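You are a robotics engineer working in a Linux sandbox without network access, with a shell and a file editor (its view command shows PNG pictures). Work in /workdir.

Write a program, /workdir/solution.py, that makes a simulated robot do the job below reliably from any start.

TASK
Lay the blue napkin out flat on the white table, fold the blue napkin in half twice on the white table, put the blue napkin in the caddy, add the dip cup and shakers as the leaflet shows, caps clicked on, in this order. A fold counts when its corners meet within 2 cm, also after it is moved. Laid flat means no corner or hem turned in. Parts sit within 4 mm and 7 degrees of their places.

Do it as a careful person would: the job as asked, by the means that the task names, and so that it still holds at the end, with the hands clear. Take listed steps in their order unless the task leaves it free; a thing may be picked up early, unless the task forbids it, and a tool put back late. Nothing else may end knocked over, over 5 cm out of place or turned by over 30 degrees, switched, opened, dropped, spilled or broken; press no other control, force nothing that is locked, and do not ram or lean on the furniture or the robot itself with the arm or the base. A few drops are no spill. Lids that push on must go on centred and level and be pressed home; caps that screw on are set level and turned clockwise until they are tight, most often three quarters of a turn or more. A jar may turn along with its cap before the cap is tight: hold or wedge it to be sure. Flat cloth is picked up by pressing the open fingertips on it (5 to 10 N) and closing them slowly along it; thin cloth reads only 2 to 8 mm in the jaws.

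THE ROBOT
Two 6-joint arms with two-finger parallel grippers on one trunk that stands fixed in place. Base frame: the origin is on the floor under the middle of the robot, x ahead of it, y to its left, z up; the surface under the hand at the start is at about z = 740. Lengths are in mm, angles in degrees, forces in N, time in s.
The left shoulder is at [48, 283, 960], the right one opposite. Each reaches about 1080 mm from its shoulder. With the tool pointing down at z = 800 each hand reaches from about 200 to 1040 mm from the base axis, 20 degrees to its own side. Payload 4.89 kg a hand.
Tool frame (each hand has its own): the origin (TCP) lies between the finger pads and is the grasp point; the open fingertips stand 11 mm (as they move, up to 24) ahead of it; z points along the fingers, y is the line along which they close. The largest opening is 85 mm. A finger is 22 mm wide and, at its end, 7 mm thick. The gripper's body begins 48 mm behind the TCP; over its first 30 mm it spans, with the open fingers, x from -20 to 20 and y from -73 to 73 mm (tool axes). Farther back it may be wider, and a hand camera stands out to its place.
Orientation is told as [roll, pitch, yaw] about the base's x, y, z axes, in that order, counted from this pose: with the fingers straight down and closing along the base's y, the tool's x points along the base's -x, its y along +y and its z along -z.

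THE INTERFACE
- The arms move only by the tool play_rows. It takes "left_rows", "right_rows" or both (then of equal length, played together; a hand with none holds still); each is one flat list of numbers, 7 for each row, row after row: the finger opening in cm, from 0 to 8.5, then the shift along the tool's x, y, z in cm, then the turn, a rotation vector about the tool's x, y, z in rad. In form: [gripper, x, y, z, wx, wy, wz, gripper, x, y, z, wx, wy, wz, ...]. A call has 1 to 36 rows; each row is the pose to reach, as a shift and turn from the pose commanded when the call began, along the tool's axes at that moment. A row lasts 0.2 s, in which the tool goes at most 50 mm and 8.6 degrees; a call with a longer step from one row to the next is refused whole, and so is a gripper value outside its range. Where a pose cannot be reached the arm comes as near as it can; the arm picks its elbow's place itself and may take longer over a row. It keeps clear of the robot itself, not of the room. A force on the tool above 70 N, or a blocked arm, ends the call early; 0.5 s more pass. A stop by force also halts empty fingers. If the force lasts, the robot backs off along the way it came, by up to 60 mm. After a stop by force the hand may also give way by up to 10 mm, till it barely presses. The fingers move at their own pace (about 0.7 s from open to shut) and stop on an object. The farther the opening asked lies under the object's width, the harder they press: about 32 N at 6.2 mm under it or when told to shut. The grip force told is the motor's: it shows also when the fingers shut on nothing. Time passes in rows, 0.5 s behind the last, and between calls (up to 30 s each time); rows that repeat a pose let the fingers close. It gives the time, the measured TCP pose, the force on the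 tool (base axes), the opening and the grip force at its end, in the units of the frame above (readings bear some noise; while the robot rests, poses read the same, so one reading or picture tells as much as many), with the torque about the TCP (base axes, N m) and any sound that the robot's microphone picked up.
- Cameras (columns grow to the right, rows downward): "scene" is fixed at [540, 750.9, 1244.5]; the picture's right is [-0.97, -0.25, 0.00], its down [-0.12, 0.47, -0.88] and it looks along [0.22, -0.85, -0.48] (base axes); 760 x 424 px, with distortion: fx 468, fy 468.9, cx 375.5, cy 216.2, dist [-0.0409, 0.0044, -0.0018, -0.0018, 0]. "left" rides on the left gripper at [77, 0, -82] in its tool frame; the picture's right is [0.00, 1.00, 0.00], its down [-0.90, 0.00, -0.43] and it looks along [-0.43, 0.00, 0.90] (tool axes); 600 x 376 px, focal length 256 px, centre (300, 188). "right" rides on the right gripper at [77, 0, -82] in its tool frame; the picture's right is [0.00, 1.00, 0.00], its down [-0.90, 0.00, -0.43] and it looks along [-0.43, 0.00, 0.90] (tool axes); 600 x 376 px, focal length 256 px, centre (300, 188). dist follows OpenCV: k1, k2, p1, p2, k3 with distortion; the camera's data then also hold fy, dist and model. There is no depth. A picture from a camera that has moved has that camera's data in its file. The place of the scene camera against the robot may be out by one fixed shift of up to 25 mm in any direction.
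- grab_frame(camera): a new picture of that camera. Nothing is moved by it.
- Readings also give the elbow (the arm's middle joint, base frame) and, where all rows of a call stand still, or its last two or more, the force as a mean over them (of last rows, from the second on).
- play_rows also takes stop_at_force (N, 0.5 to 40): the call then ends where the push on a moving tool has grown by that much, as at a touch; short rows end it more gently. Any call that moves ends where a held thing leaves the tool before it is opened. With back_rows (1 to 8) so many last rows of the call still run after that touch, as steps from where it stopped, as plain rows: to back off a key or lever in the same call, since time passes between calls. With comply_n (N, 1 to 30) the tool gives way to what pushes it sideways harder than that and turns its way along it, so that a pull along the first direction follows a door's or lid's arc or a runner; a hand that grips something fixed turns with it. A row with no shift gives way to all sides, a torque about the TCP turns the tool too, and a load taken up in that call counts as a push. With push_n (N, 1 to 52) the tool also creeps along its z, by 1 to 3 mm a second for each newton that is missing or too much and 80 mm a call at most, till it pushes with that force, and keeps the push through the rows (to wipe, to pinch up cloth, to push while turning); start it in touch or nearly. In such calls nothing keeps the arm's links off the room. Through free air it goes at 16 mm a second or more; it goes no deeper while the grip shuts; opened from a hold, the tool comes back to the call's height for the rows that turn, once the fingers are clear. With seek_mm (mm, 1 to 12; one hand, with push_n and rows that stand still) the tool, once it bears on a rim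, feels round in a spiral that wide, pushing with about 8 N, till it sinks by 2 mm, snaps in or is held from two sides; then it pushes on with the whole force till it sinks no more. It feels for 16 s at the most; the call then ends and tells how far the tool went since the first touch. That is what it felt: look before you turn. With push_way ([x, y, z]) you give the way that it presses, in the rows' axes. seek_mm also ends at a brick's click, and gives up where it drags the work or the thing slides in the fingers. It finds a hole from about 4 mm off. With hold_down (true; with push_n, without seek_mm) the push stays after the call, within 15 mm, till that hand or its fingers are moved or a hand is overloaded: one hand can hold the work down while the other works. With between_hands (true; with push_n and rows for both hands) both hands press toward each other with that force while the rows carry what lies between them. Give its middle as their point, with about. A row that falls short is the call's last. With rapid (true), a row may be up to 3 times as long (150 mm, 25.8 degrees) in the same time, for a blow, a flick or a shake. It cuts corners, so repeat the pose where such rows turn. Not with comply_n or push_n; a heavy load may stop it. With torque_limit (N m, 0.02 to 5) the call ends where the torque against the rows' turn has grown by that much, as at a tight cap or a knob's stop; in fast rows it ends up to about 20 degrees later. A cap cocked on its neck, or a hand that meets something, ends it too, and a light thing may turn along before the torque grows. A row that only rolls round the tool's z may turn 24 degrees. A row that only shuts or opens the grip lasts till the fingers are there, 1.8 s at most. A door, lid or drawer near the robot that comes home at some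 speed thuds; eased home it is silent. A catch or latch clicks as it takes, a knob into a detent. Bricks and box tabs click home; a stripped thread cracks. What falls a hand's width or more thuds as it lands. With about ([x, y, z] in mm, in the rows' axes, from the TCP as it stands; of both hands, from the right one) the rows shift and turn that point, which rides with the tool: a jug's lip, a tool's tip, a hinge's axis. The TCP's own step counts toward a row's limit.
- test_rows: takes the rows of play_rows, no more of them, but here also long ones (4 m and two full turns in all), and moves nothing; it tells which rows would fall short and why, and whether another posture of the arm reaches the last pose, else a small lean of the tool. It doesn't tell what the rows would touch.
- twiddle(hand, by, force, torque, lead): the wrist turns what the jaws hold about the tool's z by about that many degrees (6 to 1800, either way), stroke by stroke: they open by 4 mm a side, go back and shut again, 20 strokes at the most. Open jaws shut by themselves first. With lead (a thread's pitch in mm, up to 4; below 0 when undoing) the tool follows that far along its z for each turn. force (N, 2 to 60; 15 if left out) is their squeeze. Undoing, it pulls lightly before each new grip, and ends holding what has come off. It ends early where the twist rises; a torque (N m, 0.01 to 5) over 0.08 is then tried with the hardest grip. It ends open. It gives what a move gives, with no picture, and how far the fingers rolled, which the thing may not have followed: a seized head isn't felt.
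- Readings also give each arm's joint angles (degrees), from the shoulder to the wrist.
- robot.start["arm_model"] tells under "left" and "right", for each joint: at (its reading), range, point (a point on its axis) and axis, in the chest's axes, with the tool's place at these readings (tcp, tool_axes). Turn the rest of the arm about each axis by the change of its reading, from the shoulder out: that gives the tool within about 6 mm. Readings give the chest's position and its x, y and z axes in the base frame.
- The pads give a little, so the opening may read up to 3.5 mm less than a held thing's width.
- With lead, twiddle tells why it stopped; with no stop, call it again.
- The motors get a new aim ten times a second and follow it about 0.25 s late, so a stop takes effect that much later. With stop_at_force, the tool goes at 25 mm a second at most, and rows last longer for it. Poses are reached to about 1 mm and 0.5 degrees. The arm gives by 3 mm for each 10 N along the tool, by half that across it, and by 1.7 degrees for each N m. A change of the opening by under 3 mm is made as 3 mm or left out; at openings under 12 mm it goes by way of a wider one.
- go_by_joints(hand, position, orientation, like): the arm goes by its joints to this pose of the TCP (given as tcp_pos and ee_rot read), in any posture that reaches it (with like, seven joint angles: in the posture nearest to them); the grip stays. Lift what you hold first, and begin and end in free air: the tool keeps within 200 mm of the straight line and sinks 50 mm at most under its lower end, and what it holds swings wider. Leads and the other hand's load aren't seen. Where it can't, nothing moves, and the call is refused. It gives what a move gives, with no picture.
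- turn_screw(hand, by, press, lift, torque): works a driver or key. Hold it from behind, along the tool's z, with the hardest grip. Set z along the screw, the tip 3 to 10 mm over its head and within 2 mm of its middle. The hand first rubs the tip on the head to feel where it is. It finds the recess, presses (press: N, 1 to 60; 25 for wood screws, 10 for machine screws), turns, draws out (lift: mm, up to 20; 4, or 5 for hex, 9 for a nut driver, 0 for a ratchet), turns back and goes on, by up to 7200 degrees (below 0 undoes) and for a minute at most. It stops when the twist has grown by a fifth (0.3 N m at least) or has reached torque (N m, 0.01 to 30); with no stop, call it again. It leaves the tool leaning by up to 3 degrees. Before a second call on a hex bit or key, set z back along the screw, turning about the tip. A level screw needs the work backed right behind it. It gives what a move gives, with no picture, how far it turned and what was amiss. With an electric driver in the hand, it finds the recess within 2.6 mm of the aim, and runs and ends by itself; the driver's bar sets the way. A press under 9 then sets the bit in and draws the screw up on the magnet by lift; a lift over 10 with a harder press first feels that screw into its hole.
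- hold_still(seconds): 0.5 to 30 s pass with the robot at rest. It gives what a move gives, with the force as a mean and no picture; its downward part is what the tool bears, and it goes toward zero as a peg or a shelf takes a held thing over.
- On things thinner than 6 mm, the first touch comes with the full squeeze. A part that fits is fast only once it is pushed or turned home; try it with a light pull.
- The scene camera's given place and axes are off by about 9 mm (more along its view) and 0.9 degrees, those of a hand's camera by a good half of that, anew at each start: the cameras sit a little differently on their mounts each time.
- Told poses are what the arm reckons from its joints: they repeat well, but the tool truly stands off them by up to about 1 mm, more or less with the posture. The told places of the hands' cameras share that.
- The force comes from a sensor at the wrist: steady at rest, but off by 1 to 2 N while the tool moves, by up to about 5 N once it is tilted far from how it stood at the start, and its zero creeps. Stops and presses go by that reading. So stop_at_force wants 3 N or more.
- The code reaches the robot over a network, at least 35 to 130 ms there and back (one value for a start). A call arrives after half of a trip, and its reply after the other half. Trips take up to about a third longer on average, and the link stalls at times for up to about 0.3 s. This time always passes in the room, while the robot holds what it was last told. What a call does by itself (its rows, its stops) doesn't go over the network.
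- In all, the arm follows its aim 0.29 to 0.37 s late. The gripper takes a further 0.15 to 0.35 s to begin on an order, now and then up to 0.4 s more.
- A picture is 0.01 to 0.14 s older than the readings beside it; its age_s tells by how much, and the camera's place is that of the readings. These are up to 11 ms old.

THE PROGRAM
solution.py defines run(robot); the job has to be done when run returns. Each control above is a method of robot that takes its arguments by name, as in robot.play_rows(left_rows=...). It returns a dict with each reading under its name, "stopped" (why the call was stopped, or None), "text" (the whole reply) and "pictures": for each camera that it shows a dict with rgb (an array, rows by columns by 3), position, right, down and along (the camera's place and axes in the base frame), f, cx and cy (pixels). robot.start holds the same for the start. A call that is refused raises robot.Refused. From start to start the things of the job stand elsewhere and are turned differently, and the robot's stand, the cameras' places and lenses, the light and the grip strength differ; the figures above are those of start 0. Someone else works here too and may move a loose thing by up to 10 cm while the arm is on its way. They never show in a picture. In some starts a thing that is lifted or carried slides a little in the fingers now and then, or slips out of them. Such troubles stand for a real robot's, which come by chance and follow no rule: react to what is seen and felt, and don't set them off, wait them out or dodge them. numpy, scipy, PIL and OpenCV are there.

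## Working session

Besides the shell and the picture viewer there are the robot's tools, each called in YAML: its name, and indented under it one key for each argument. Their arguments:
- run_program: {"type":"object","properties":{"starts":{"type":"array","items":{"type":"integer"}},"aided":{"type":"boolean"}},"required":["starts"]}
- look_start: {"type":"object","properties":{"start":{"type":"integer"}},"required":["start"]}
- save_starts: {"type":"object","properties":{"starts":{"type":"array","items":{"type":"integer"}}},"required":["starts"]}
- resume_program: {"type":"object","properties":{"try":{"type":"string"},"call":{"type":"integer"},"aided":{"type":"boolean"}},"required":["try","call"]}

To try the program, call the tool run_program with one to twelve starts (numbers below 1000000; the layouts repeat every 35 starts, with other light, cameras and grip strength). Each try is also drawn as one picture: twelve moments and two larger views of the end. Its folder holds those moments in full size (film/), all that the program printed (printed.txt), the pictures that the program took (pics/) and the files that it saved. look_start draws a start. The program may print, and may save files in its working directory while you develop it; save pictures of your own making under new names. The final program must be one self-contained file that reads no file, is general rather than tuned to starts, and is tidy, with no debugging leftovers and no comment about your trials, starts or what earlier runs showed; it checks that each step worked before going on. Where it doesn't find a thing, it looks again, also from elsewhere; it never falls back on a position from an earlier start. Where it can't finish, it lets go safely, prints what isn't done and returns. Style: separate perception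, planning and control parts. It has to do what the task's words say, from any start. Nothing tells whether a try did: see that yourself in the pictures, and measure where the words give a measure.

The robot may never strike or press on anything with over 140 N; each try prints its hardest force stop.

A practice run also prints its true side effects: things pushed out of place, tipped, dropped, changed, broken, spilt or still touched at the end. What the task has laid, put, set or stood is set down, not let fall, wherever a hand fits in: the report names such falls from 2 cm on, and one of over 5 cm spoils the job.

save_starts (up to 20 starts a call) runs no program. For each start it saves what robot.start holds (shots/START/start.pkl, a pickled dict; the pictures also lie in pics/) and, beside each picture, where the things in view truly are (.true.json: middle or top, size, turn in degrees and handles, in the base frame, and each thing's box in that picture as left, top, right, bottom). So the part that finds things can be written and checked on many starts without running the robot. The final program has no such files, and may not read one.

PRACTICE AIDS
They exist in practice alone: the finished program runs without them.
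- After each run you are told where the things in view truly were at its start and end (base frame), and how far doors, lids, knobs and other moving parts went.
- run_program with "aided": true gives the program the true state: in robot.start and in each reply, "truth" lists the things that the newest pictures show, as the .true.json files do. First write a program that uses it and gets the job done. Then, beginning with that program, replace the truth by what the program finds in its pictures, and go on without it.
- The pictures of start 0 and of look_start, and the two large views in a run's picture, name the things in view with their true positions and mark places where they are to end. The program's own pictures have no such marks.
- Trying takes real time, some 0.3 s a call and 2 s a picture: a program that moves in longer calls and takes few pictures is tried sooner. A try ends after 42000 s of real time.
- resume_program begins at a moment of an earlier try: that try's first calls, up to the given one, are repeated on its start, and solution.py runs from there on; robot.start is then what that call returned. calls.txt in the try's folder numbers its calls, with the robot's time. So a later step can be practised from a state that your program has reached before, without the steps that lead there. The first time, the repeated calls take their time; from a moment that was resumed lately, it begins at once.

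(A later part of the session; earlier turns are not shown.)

View /workdir/dev/sheet_scene_0.jpg

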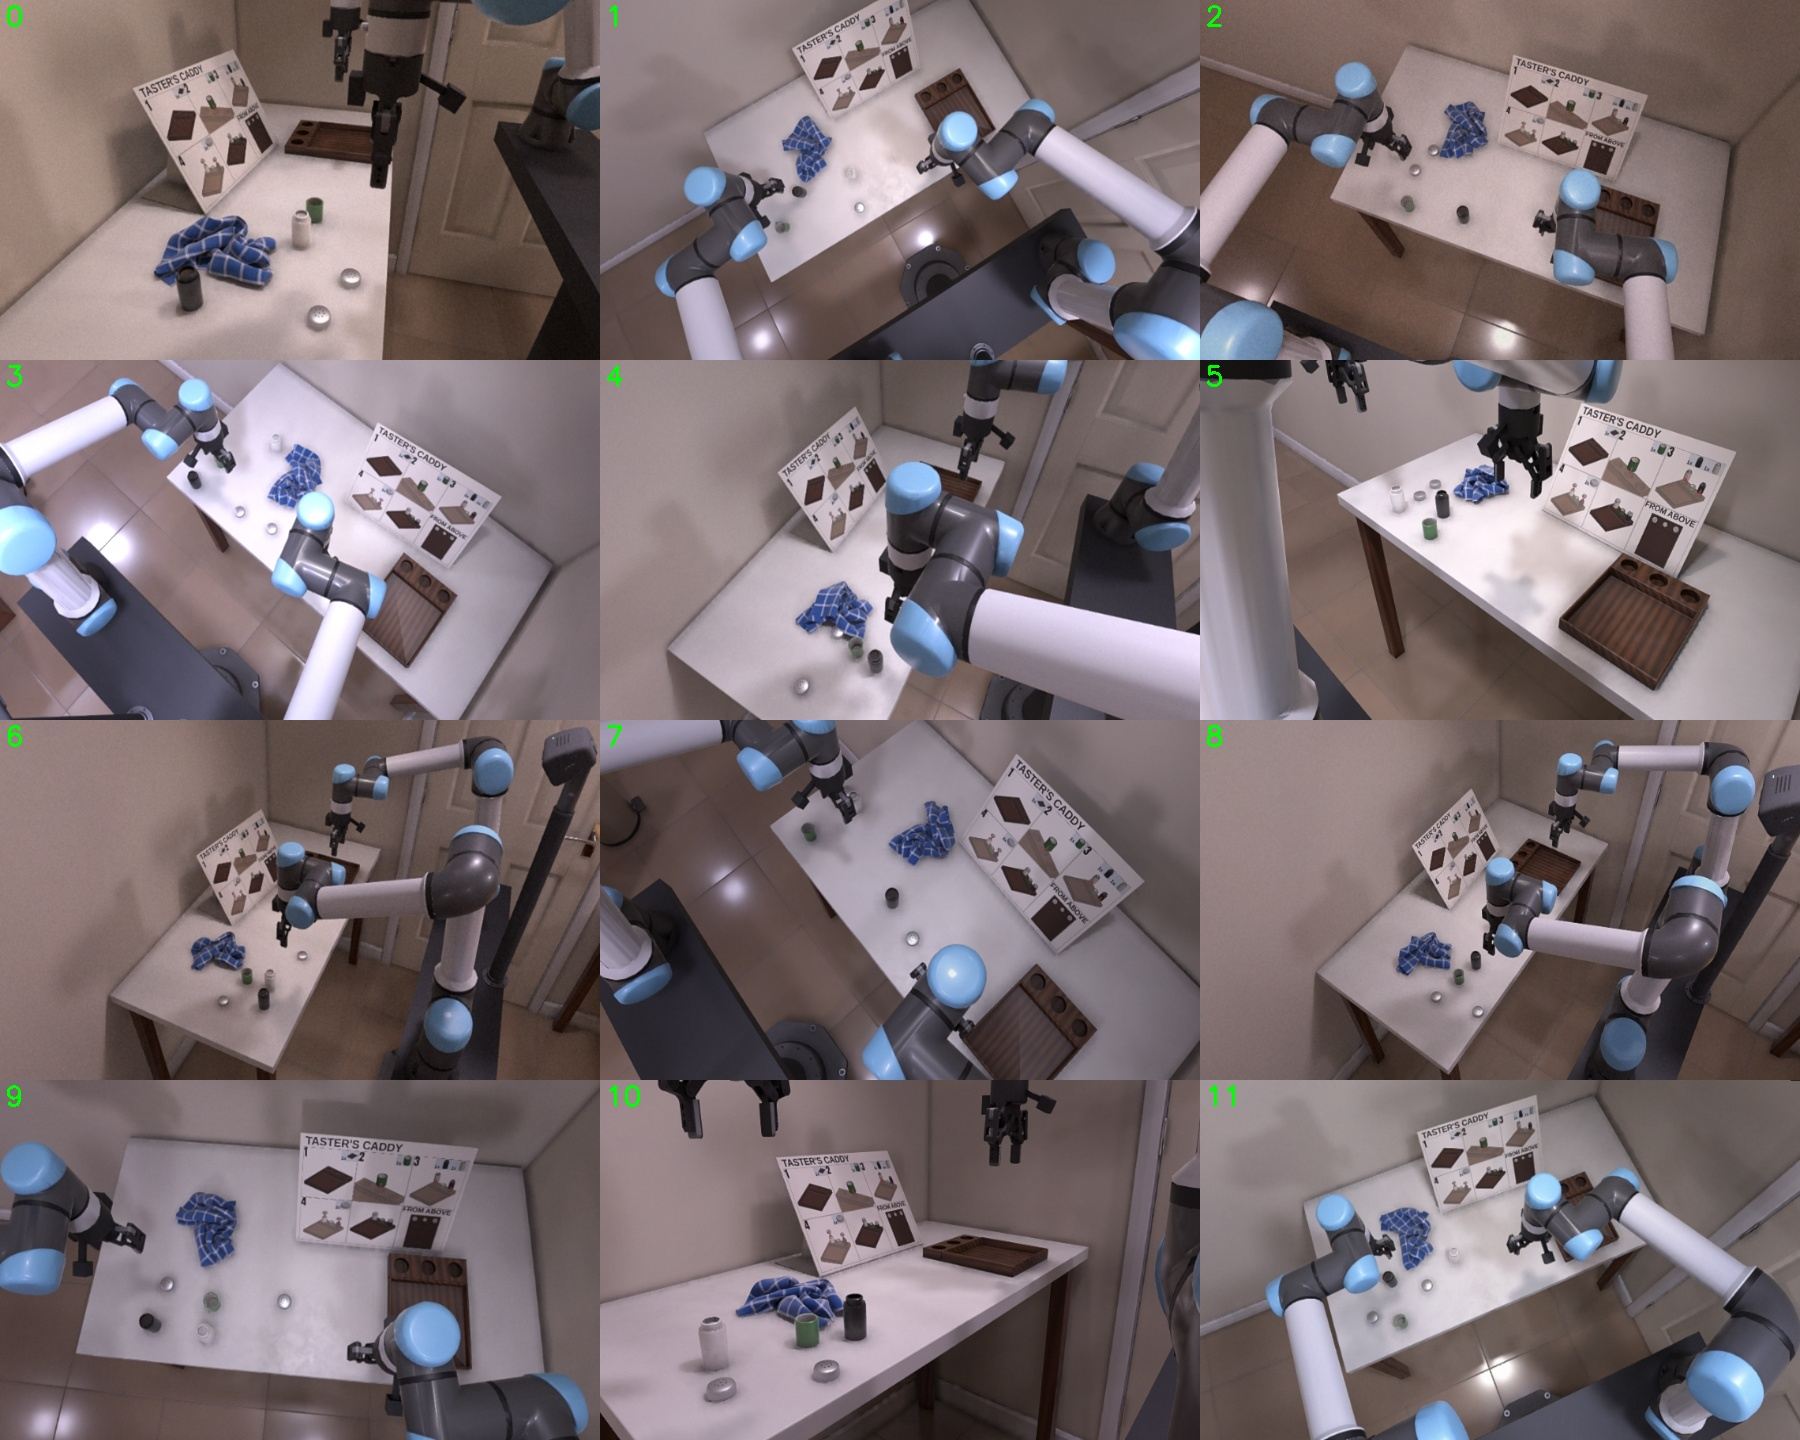

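```bash
cd /workdir; cat > dev/leaf.py <<'E'
import pickle,cv2,numpy as np,json
ims=[]
for s in [5,7,9,10,14,16,21,22,24,27,30,33]:
    d=pickle.load(open(f'shots/{s}/start.pkl','rb'))
    im=d['pictures']['scene']['rgb'][:,:,::-1].copy()
    ims.append(im)
    cv2.putText(im,str(s),(5,25),0,0.9,(0,255,0),2)
cv2.imwrite('dev/a.jpg',np.vstack([np.hstack(ims[i*2:i*2+2]) for i in range(3)]),[1,92])
cv2.imwrite('dev/b.jpg',np.vstack([np.hstack(ims[i*2:i*2+2]) for i in range(3,6)]),[1,92])
E
python3 dev/leaf.py; cat shots/*/start.pkl | wc -c; python3 - <<'E'
import pickle
for s in range(0,35,3):
    d=pickle.load(open(f'/workdir/shots/{s}/start.pkl','rb'))
    print(s,d['left_tcp_pos'],d['left_ee_rot'],d['right_tcp_pos'],d['right_ee_rot'],d['left_joint angles'],d['chest position'])
E
```

```text
81376536
0 [541.8, 241.9, 987.8] [0.0, -0.1, 0.0] [665.8, -245.3, 986.1] [0.1, 0.0, 0.2] [5.2, 4.7, 0.0, 108.4, 113.1, 90.0, 5.2] [-0.1, 0.1, 960.1]
3 [592.2, 274.5, 1001.4] [-0.1, 0.0, 0.0] [544.5, -133.4, 1046.8] [0.0, -0.1, 0.1] [1.2, 9.2, 0.0, 101.2, 110.3, 89.9, 1.3] [-0.2, 0.2, 959.8]
6 [572.8, 287.8, 990.2] [0.0, 0.0, 0.0] [575.0, -172.9, 1024.9] [0.0, 0.0, 0.0] [-0.2, 6.8, 0.0, 105.7, 112.5, 90.0, -0.2] [0.1, 0.0, 959.9]
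9 [694.2, 368.1, 1024.0] [0.0, 0.0, 0.0] [526.4, -192.4, 1009.1] [0.0, 0.0, 0.0] [-7.5, 19.5, 0.0, 84.5, 103.9, 90.0, -7.5] [-0.0, 0.1, 959.9]
12 [533.5, 344.4, 1015.8] [0.0, 0.0, -0.2] [551.0, -104.7, 1032.9] [0.1, -0.1, -0.1] [-7.2, -1.4, 0.0, 110.3, 108.9, 90.0, -7.3] [-0.3, -0.1, 960.2]
15 [617.2, 404.5, 1009.4] [0.0, -0.2, 0.0] [639.0, -141.4, 1030.9] [0.1, 0.1, 0.0] [-12.3, 9.5, 0.0, 99.6, 109.2, 90.0, -12.3] [0.0, 0.1, 959.8]
18 [622.0, 323.3, 1048.9] [0.0, 0.0, 0.0] [625.9, -221.6, 1071.3] [0.0, 0.0, 0.0] [-3.9, 9.8, 0.0, 93.2, 103.0, 90.0, -3.9] [-0.2, 0.1, 959.9]
21 [610.7, 405.7, 1019.9] [0.0, 0.0, 0.0] [558.9, -199.1, 1013.8] [0.0, 0.0, 0.0] [-12.6, 8.2, 0.0, 99.4, 107.6, 90.0, -12.6] [-0.1, -0.1, 960.2]
24 [672.2, 437.8, 1050.2] [0.0, 0.0, 0.1] [551.5, -102.9, 985.4] [0.3, 0.0, -0.2] [-14.3, 15.5, 0.0, 85.9, 101.4, 90.0, -14.3] [0.1, 0.0, 959.8]
27 [629.5, 399.0, 1000.8] [0.0, 0.0, 0.0] [537.2, -161.5, 1053.4] [0.1, -0.1, 0.0] [-11.5, 11.6, 0.0, 98.3, 109.9, 90.0, -11.5] [0.0, 0.0, 960.1]
30 [603.8, 358.7, 1031.3] [-0.1, 0.1, 0.0] [528.1, -188.1, 1088.8] [0.0, 0.0, 0.0] [-7.8, 7.3, 0.0, 98.6, 105.9, 89.9, -7.8] [0.0, 0.0, 960.2]
33 [639.4, 364.7, 982.8] [0.0, 0.0, 0.0] [549.9, -109.6, 982.8] [0.0, 0.0, 0.0] [-7.9, 14.1, 0.0, 98.0, 112.1, 90.0, -7.8] [0.1, 0.1, 960.1]
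```

View /workdir/dev/a.jpg

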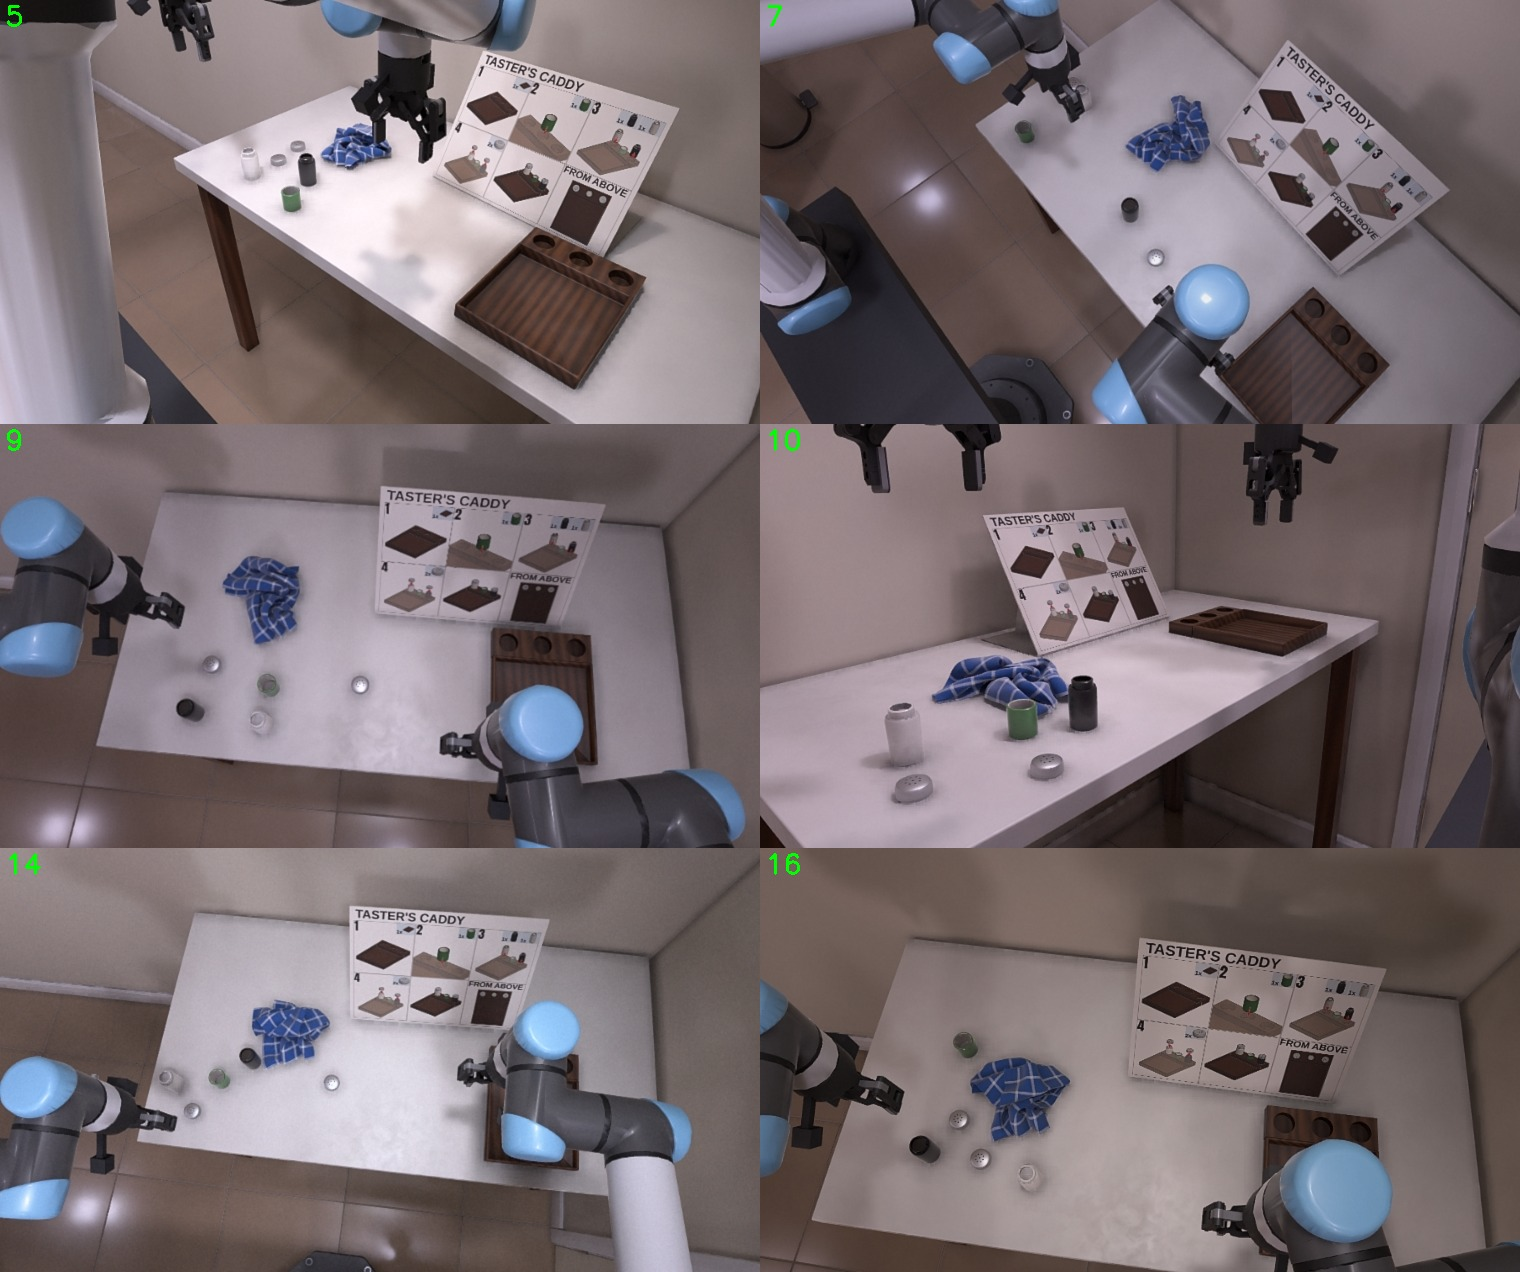

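```bash
cd /workdir; cat > dev/lib.py <<'E'
import numpy as np, cv2, time, pickle, json
from scipy.spatial.transform import Rotation as Rot
R0=np.diag([-1.,1.,-1.])
def ori(roll=0,pitch=0,yaw=0):
    return Rot.from_euler('xyz',[roll,pitch,yaw],degrees=True).as_matrix()@R0
def rpy(R): return Rot.from_matrix(R@R0.T).as_euler('xyz',degrees=True)
A=lambda *a: np.array(a,float)
class Bot:
    def __init__(s,robot):
        s.r=robot; s.last=robot.start; s.n=0
        s.grip={h:min(85.,robot.start[h+'_grip_width']) if robot.start[h+'_finger_force']<5 else 0. for h in('left','right')}
    def pos(s,h): return np.array(s.last[h+'_tcp_pos'],float)
    def rot(s,h): return ori(*s.last[h+'_ee_rot'])
    def force(s,h): return np.array(s.last[h+'_wrist_force'],float)
    def width(s,h): return s.last[h+'_grip_width']
    def upd(s,rep):
        s.last={**s.last,**rep}; return rep
    def play(s,paths,**kw):
        """paths: hand -> list of (pos,R,grip) absolute; chunked"""
        n=max(len(p) for p in paths.values())
        paths={h:p+[p[-1]]*(n-len(p)) for h,p in paths.items()}
        ref={h:(s.pos(h),s.rot(h)) for h in paths}
        for i in range(0,n,36):
            a={}
            for h,p in paths.items():
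                p0,Rr=ref[h]; rows=[]
                for q,R,g in p[i:i+36]:
                    rows+=[float(np.clip(g,0,85))/10,*(Rr.T@(q-p0)/10),*Rot.from_matrix(Rr.T@R).as_rotvec()]
                    s.grip[h]=g
                ref[h]=(q,R)
                a[h+'_rows']=[float(x) for x in rows]
            rep=s.upd(s.r.play_rows(**a,**kw))
            if rep['stopped']:
                print('STOPPED',rep['stopped']); break
        return rep
    def line(s,h,way,step=45.,ang=8.,n=None):
        p,R,g=s.pos(h),s.rot(h),s.grip[h]; out=[]
        for w in way:
            q=p if w[0] is None else np.array(w[0],float); Q=R if len(w)<2 or w[1] is None else w[1]; G=g if len(w)<3 or w[2] is None else w[2]
            rv=Rot.from_matrix(R.T@Q).as_rotvec()
            k=n or int(max(1,np.ceil(np.linalg.norm(q-p)/step),np.ceil(np.degrees(np.linalg.norm(rv))/ang)))
            for i in range(1,k+1):
                t=i/k; out.append((p+(q-p)*t,R@Rot.from_rotvec(rv*t).as_matrix(),g+(G-g)*t))
            p,R,g=q,Q,G
        return out
    def go(s,h,*way,step=45.,n=None,**kw):
        return s.play({h:s.line(h,way,step,n=n)},**kw)
    def go2(s,l,r,step=45.,n=None,**kw):
        return s.play({'left':s.line('left',l,step,n=n),'right':s.line('right',r,step,n=n)},**kw)
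    def shot(s,cam,name=None):
        rep=s.r.grab_frame(camera=cam); pic=rep['pictures'][cam]
        s.n+=1; name=name or f's{s.n:03d}_{cam}'
        cv2.imwrite(name+'.png',pic['rgb'][:,:,::-1]); pickle.dump({**pic,'truth':rep.get('truth')},open(name+'.pkl','wb'))
        if rep.get('truth') is not None: s.truth=rep['truth']
        return pic
    def show(s,h,tag=''):
        L=s.last; print(tag,h,'t',L['clock'],'p',L[h+'_tcp_pos'],'r',L[h+'_ee_rot'],'F',L[h+'_wrist_force'],'w',L[h+'_grip_width'],'gf',L[h+'_finger_force'])
E
cat > dev/e1.py <<'E'
def run(robot):
    b=Bot(robot); t=time.time()
    print(robot.start.get('truth'))
    rep=b.go2([((800,300,1100),ori(0,25,0))],[((700,-125,1000),ori(0,-35,0))])
    print(rep['text']); print(rep.keys(), list(rep['pictures']), time.time()-t)
    b.shot('left','over'); b.shot('right','leaf'); print(time.time()-t)
    b.go2([((620,300,900),ori(0,0,0))],[((780,-125,900),ori(0,-35,0))])
    b.shot('left','parts'); b.shot('right','leaf2')
    b.go2([((800,210,900),ori(0,15,0))],[((620,-125,1000),ori(0,0,0)),((680,-365,950),ori(0,25,0))])
    b.shot('left','nap'); b.shot('right','caddy'); print(time.time()-t)
    rep=robot.grab_frame(camera='scene'); print(rep['text'], rep.keys())
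E
cat dev/lib.py dev/e1.py > solution.py
```

```text
(no output)
```

run_program:
  starts: [0]
  aided: true

```text
start 0: the program ran to its end; ended at 9 s after 10 calls; force stops 0; side effects: none; picture: runs/004_start0/film.png
truly, at the start (base frame, mm): blue napkin middle [830.0, 210.0, 758.0], its own corners [[736.0, 257.0, 741.0], [730.0, 156.0, 755.0], [926.0, 158.0, 741.0], [888.0, 310.0, 741.0]], 26% lying open; white table top [820.0, -55.0, 740.0], turned 0.0 degrees; caddy top [657.0, -365.0, 745.0], turned -90.0 degrees; salt shaker middle [685.0, 131.0, 775.0], turned -175.0 degrees; pepper shaker middle [832.0, 334.0, 775.0], turned -172.0 degrees; dip cup middle [674.0, 42.0, 762.0], turned -76.0 degrees; shaker cap middle [569.0, 213.0, 748.0], turned 74.0 degrees; shaker cap middle [610.0, 312.0, 748.0], turned -175.0 degrees; caddy middle [689.0, -365.0, 754.0], turned -90.0 degrees; caddy leaflet middle [988.0, -125.0, 873.0], turned -98.0 degrees
truly, at the end (base frame, mm): blue napkin middle [830.0, 210.0, 758.0], its own corners [[736.0, 257.0, 741.0], [730.0, 156.0, 755.0], [926.0, 158.0, 741.0], [888.0, 310.0, 741.0]], 26% lying open; white table top [820.0, -55.0, 740.0], turned 0.0 degrees; caddy top [657.0, -365.0, 745.0], turned -90.0 degrees; salt shaker middle [685.0, 131.0, 775.0], turned -175.0 degrees; pepper shaker middle [832.0, 334.0, 775.0], turned -172.0 degrees; dip cup middle [674.0, 42.0, 762.0], turned -76.0 degrees; shaker cap middle [569.0, 213.0, 748.0], turned 74.0 degrees; shaker cap middle [610.0, 312.0, 748.0], turned -175.0 degrees; caddy middle [689.0, -365.0, 754.0], turned -90.0 degrees; caddy leaflet middle [988.0, -125.0, 873.0], turned -98.0 degrees
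{'name': 'pepper shaker', 'centre': [832.0, 334.0, 775.0], 'size': [40.0, 40.0, 70.0], 'yaw': -172.0, 'tilt': 0, 'foot_top_z': [740.0, 810.0]}, {'name': 'dip cup', 'centre': [674.0, 42.0, 762.0], 'size': [40.0, 40.0, 44.0], 'yaw': -76.0, 'tilt': 0, 'foot_top_z': [740.0, 784.0]}, {'name': 'shaker cap', 'centre': [569.0, 213.0, 748.0], 'size': [39.0, 39.0, 16.0], 'yaw': 74.0, 'tilt': 0, 'foot_top_z': [740.0, 756.0]}, {'name': 'shaker cap', 'centre': [610.0, 312.0, 748.0], 'size': [39.0, 39.0, 16.0], 'yaw': -175.0, 'tilt': 0, 'foot_top_z': [740.0, 756.0]}, {'name': 'caddy', 'centre': [689.0, -365.0, 754.0], 'size': [216.0, 280.0, 28.0], 'yaw': -90.0, 'tilt': 0, 'foot_top_z': [740.0, 768.0]}, {'name': 'caddy leaflet', 'centre': [988.0, -125.0, 873.0], 'size': [420.0, 193.0, 265.0], 'yaw': -98.0, 'tilt': 0, 'foot_top_z': [740.0, 1005.0]}]
clock: 2.4
left_tcp_pos: [776.5, 295.6, 1090.2]
left_ee_rot: [0.1, 22.6, -0.1]
left_wrist_force: [-1.1, -1.8, -0.4]
left_ft_torque: [0.24, -0.12, -0.12]
left_grip_width: 85.2
left_finger_force: 0.1
left_joint angles: [-0.7, 59.3, 0.0, 4.2, 40.9, 90.3, -0.7]
left_elbow: [425.0, 417.0, 1176.7]
left hand out of reach, approached as far as the arm can: row 7 (row 7: joint 3 at its end (1 is at the shoulder); short by 26.0 mm and 2.0 degrees)
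right_tcp_pos: [699.7, -125.4, 1000.4]
right_ee_rot: [0.3, -34.9, 0.0]
right_wrist_force: [-1.6, -1.2, -1.0]
right_ft_torque: [0.15, -0.24, 0.14]
right_grip_width: 85.2
right_finger_force: 0.1
right_joint angles: [17.0, 21.1, 0.0, 101.8, 156.7, 99.4, 14.1]
right_elbow: [204.9, -368.0, 1356.2]
left joints allow a turn about the tool's z of: [170.0, -170.0]
right joints allow a turn about the tool's z of: [160.0, -190.0]
chest position: [-0.2, -0.0, 960.1]
chest axes: [[1.0, 0.0, 0.0002], [0.0, 1.0, 0.0001], [-0.0002, -0.0001, 1.0]]
dict_keys(['stopped', 'text', 'clock', 'left_tcp_pos', 'left_ee_rot', 'left_wrist_force', 'left_ft_torque', 'left_grip_width', 'left_finger_force', 'left_joint angles', 'left_elbow', 'left hand out of reach, approached as far as the arm can', 'right_tcp_pos', 'right_ee_rot', 'right_wrist_force', 'right_ft_torque', 'right_grip_width', 'right_finger_force', 'right_joint angles', 'right_elbow', "left joints allow a turn about the tool's z of", "right joints allow a turn about the tool's z of", 'chest position', 'chest axes', 'truth', 'pictures']) [] 2.1362664699554443
3.060028076171875
8.863821744918823
taken dict_keys(['stopped', 'text', 'taken', 'truth', 'pictures'])
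```

```bash
cd /workdir; ls -R runs/004_start0; cat runs/004_start0/calls.txt | cut -c1-200; cat > dev/mont.py <<'E'
import sys,cv2,numpy as np
# usage: mont.py out cols scale files...
out,cols,sc=sys.argv[1],int(sys.argv[2]),float(sys.argv[3])
ims=[]
for f in sys.argv[4:]:
    im=cv2.imread(f)
    if im is None: continue
    im=cv2.resize(im,None,fx=sc,fy=sc,interpolation=cv2.INTER_CUBIC if sc>1 else cv2.INTER_AREA)
    cv2.putText(im,f.split('/')[-1][:-4],(4,14),0,0.45,(0,255,0),1); ims.append(im)
H=max(i.shape[0] for i in ims);W=max(i.shape[1] for i in ims)
rows=(len(ims)+cols-1)//cols
M=np.zeros((H*rows,W*cols,3),np.uint8)
for k,i in enumerate(ims): M[k//cols*H:k//cols*H+i.shape[0],k%cols*W:k%cols*W+i.shape[1]]=i
cv2.imwrite(out,M,[1,90] if out.endswith('jpg') else [])
E
cd runs/004_start0; python3 ../../dev/mont.py ../../dev/a.jpg 2 1.4 $(find . -name over.png -o -name leaf.png -o -name parts.png -o -name leaf2.png -o -name nap.png -o -name caddy.png)
```

```text
runs/004_start0:
caddy.pkl
caddy.png
calls.txt
film
film.png
leaf.pkl
leaf.png
leaf2.pkl
leaf2.png
nap.pkl
nap.png
over.pkl
over.png
parts.pkl
parts.png
pics
printed.txt
solution.py

runs/004_start0/film:
00_0s.png
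01_0s.png
02_5s.png
03_5s.png
04_5s.png
05_5s.png
06_9s.png
07_9s.png
08_9s.png
09_9s.png
10_9s.png
11_9s.png

runs/004_start0/pics:
000_left.json
000_left.png
000_right.json
000_right.png
000_scene.json
000_scene.png
002_left.json
002_left.png
003_right.json
003_right.png
006_left.json
006_left.png
007_right.json
007_right.png
009_left.json
009_left.png
010_right.json
010_right.png
011_scene.json
011_scene.png
1 2.4 s play_rows
2 2.5 s grab_frame
3 2.6 s grab_frame
4 5.0 s play_rows
5 5.2 s grab_frame
6 5.3 s grab_frame
7 8.3 s play_rows
8 8.4 s grab_frame
9 8.5 s grab_frame
10 8.7 s grab_frame
```

View /workdir/dev/a.jpg

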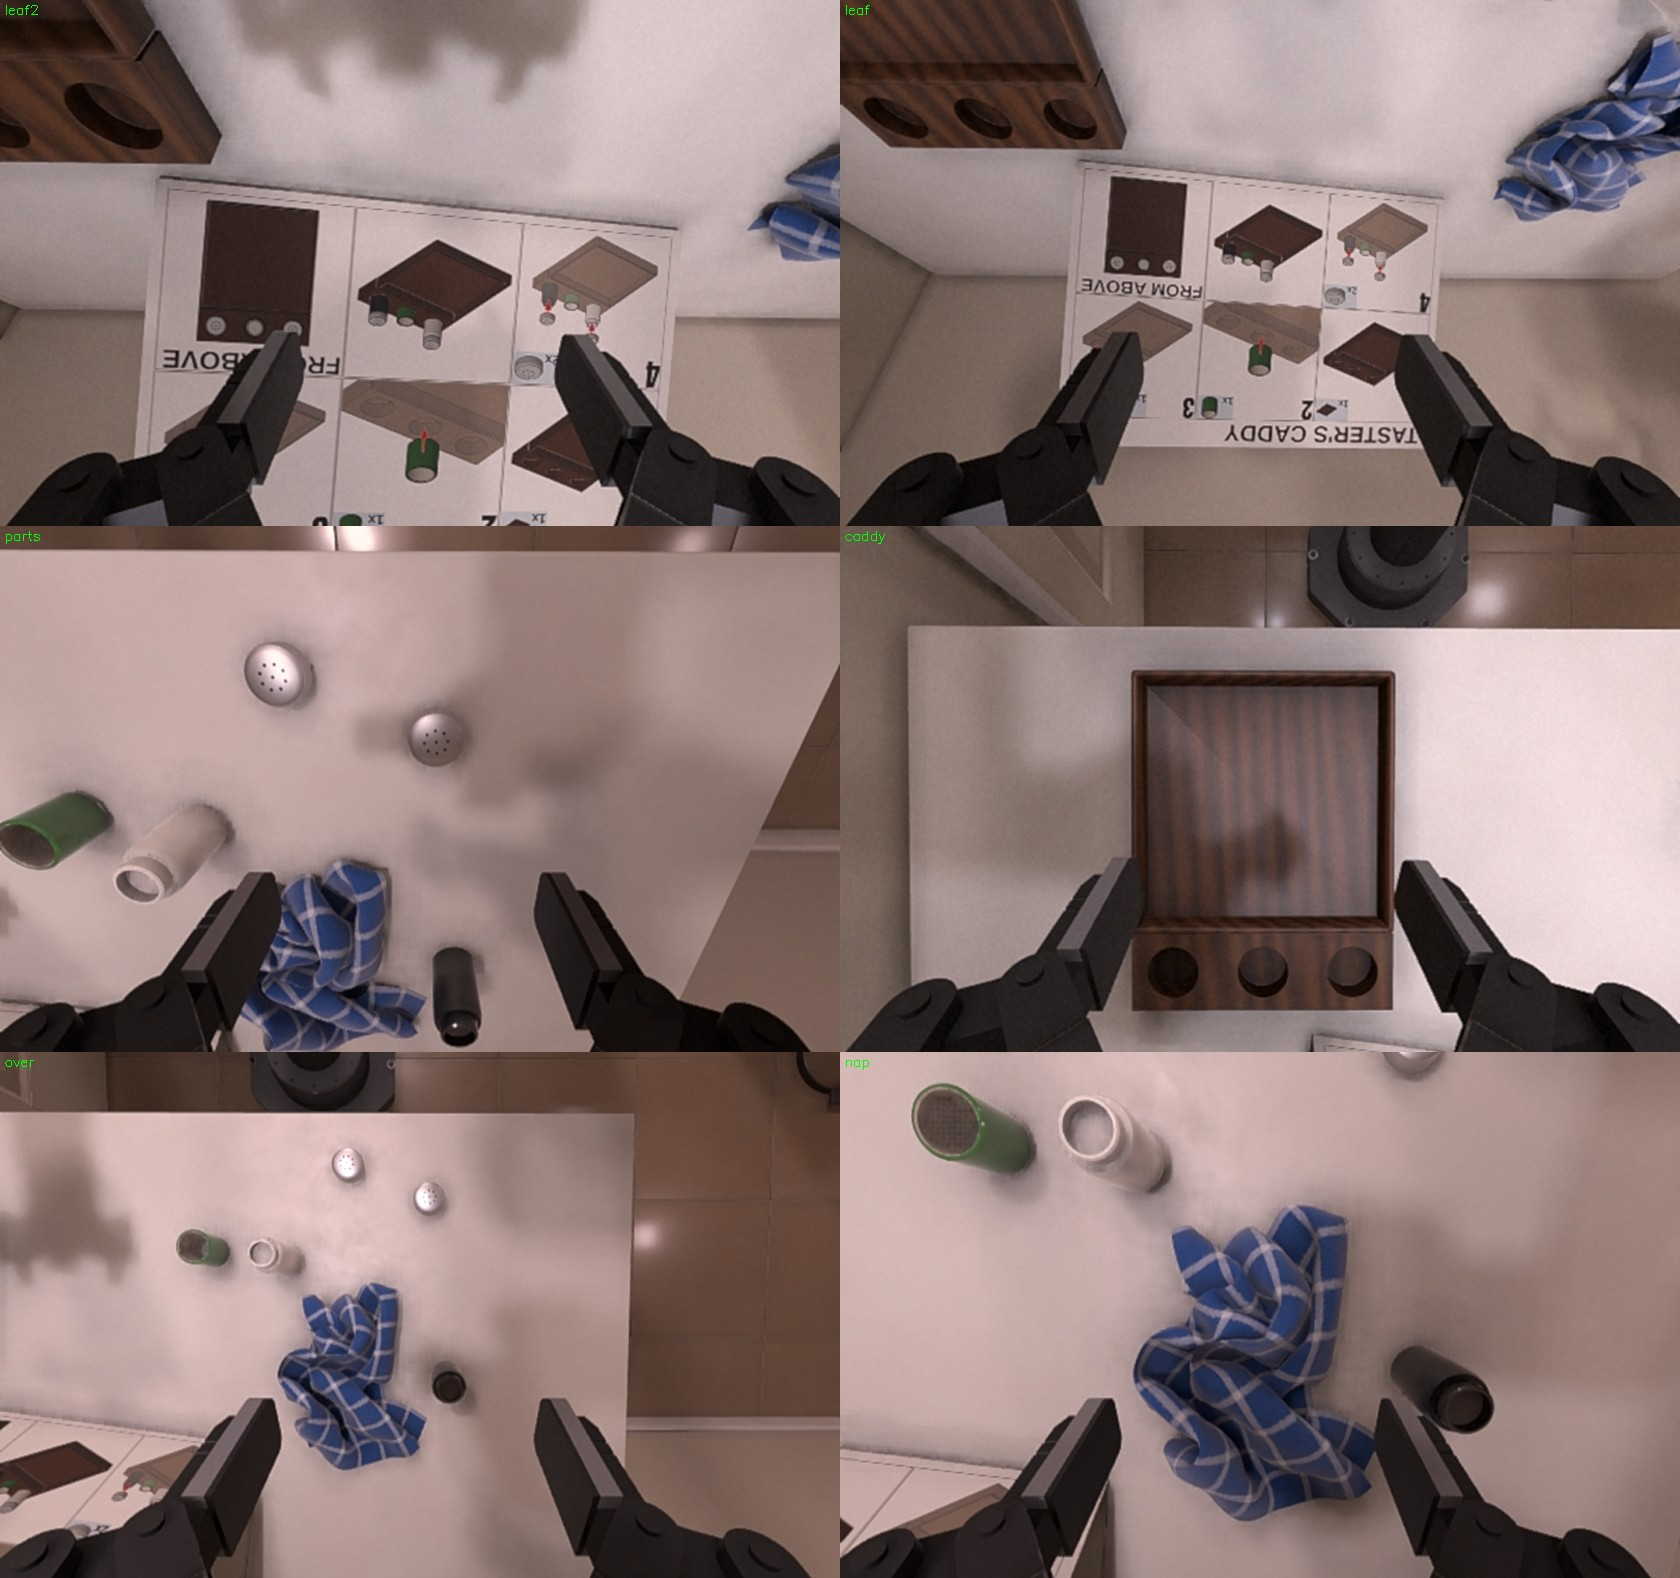

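```bash
cd /workdir; cat > dev/leaf2.py <<'E'
import pickle,cv2,numpy as np,json
def proj(pic,P):
    P=np.asarray(P,float)-pic['position']; x=P@pic['right'];y=P@pic['down'];z=P@pic['along']
    x=x/z;y=y/z
    if 'dist' in pic:
        k1,k2,p1,p2,k3=pic['dist'];r=x*x+y*y;d=1+k1*r+k2*r*r
        x,y=x*d+2*p1*x*y+p2*(r+2*x*x),y*d+p1*(r+2*y*y)+2*p2*x*y
    return np.stack([pic['cx']+pic['f']*x,pic['cy']+pic.get('fy',pic['f'])*y],-1)
ims=[]
for s in range(35):
    d=pickle.load(open(f'shots/{s}/start.pkl','rb'));pic=d['pictures']['scene']
    ty=[t for t in json.load(open(f'shots/{s}/pics/000_scene.true.json'))['things'] if t['name']=='white table'][0]['top'][1]
    u,v=np.meshgrid(np.linspace(330,-390,360),np.linspace(330,-10,200))
    P=np.stack([890+v*0.5,ty-80+u,740+v*0.866],-1)
    q=proj(pic,P).astype(np.float32)
    im=cv2.remap(pic['rgb'][:,:,::-1],q[...,0],q[...,1],cv2.INTER_CUBIC)
    cv2.putText(im,str(s),(5,25),0,0.7,(0,255,0),2);ims.append(im)
cv2.imwrite('dev/a.jpg',np.vstack([np.hstack(ims[i*5:i*5+5]) for i in range(7)]),[1,92])
im=cv2.imread('runs/004_start0/leaf2.png')[::-1,::-1][:260,90:520]
cv2.imwrite('dev/b.jpg',cv2.resize(im,None,fx=3,fy=3,interpolation=cv2.INTER_CUBIC))
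E
python3 dev/leaf2.py
```

```text
(no output)
```

View /workdir/dev/a.jpg

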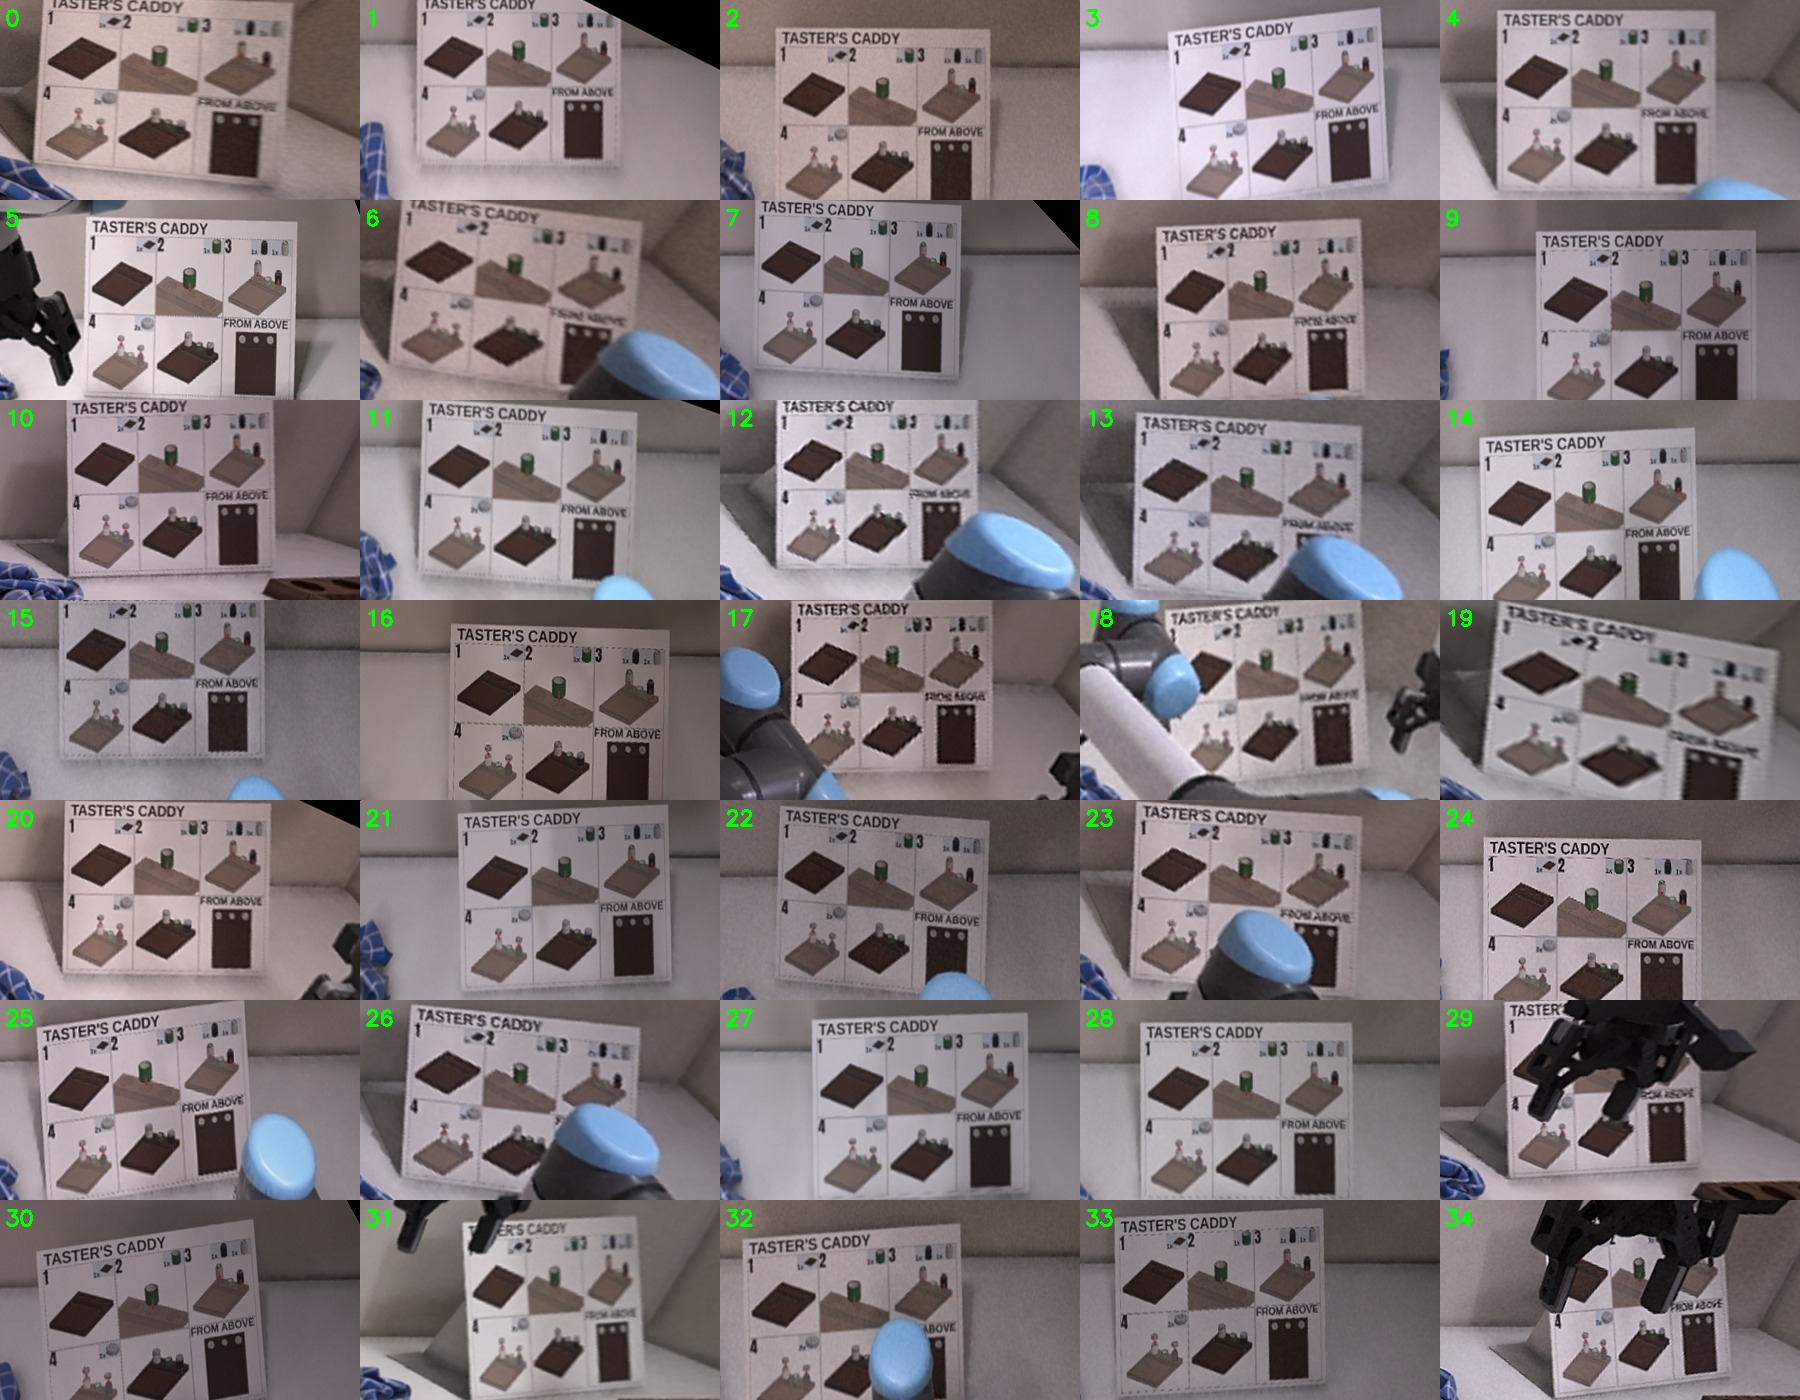

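View /workdir/dev/b.jpg

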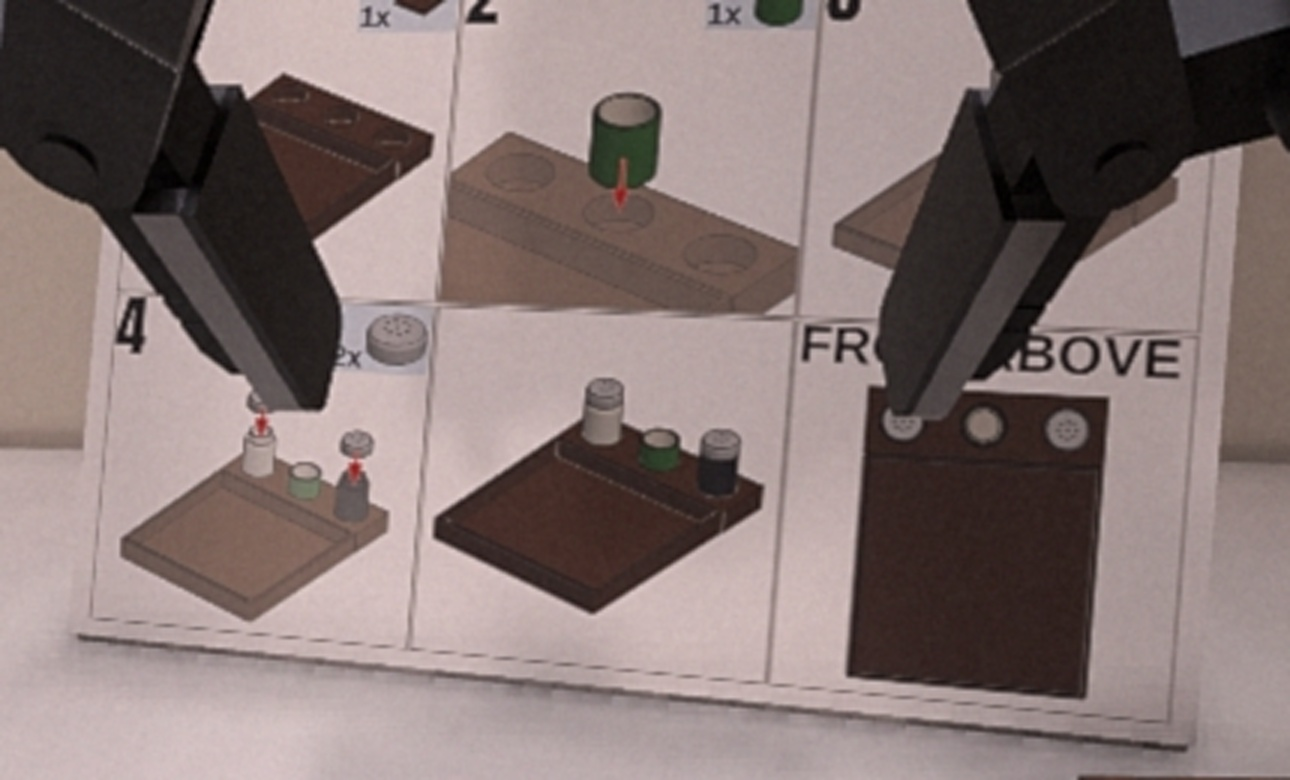

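```bash
cd /workdir; cat >> dev/lib.py <<'E'
def nap(b):
    for t in b.truth:
        if t['name']=='blue napkin': return t
def look(b,cam,name=None):
    pic=b.shot(cam,name); t=nap(b) if getattr(b,'truth',None) else None
    print(name,'clock',b.last['clock'],'real %.0f'%(time.time()-T0),t and {k:t[k] for k in('own_corners','lies_open','top_z')}); return pic
T0=time.time()
def pinch(b,h,xy,yaw=0,w=40,F=7,z0=790,n=8,R=None):
    R=ori(0,0,yaw) if R is None else R
    b.go(h,((*xy,z0+50),R,w),((*xy,z0),R,w))
    p=b.pos(h)
    rep=b.go(h,((*xy,750),R),stop_at_force=4); b.show(h,'touch')
    rows=[]
    for i in range(3): rows+=[w/10,0,0,0,0,0,0]
    for i in range(1,n+1): rows+=[w/10*(1-i/n),0,0,0,0,0,0]
    for i in range(2): rows+=[0,0,0,0,0,0,0]
    rep=b.upd(b.r.play_rows(**{h+'_rows':rows},push_n=F)); b.grip[h]=0; b.show(h,'pinched'); print([k for k in rep['text'].split('\n') if not k.startswith(('left_','right_','chest'))])
E
cat > dev/e2.py <<'E'
def run(robot):
    b=Bot(robot); b.truth=robot.start['truth']
    pinch(b,'left',(735,250),yaw=0,w=40,z0=800)
    look(b,'left','a_pinch')
    b.go2([((735,250,950),),((700,200,1220),)],[((620,-200,1000),ori(0,0,0))],step=30); b.show('left')
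    b.upd(robot.hold_still(seconds=1.5))
    look(b,'scene','b_hang'); look(b,'left','b_hang_l')
    b.go('right',((620,-200,1000),ori(0,-60,0)),((620,-200,1000),ori(0,-60,60)))
    look(b,'right','b_hang_r'); b.show('right')
    b.go2([((700,-150,1220),)],[((600,-500,1000),ori(0,0,0))],step=30)
    b.upd(robot.hold_still(seconds=1))
    look(b,'scene','c_hang')
    b.go('left',((700,-200,1150),),((650,-20,900),),((560,80,850),),step=25)
    look(b,'scene','d_laid')
    b.go('left',(None,None,60),(None,None,60),(None,None,60),((600,0,1050),ori(0,20,0),85))
    look(b,'left','e_laid')
E
cat dev/lib.py dev/e2.py > solution.py
```

```text
(no output)
```

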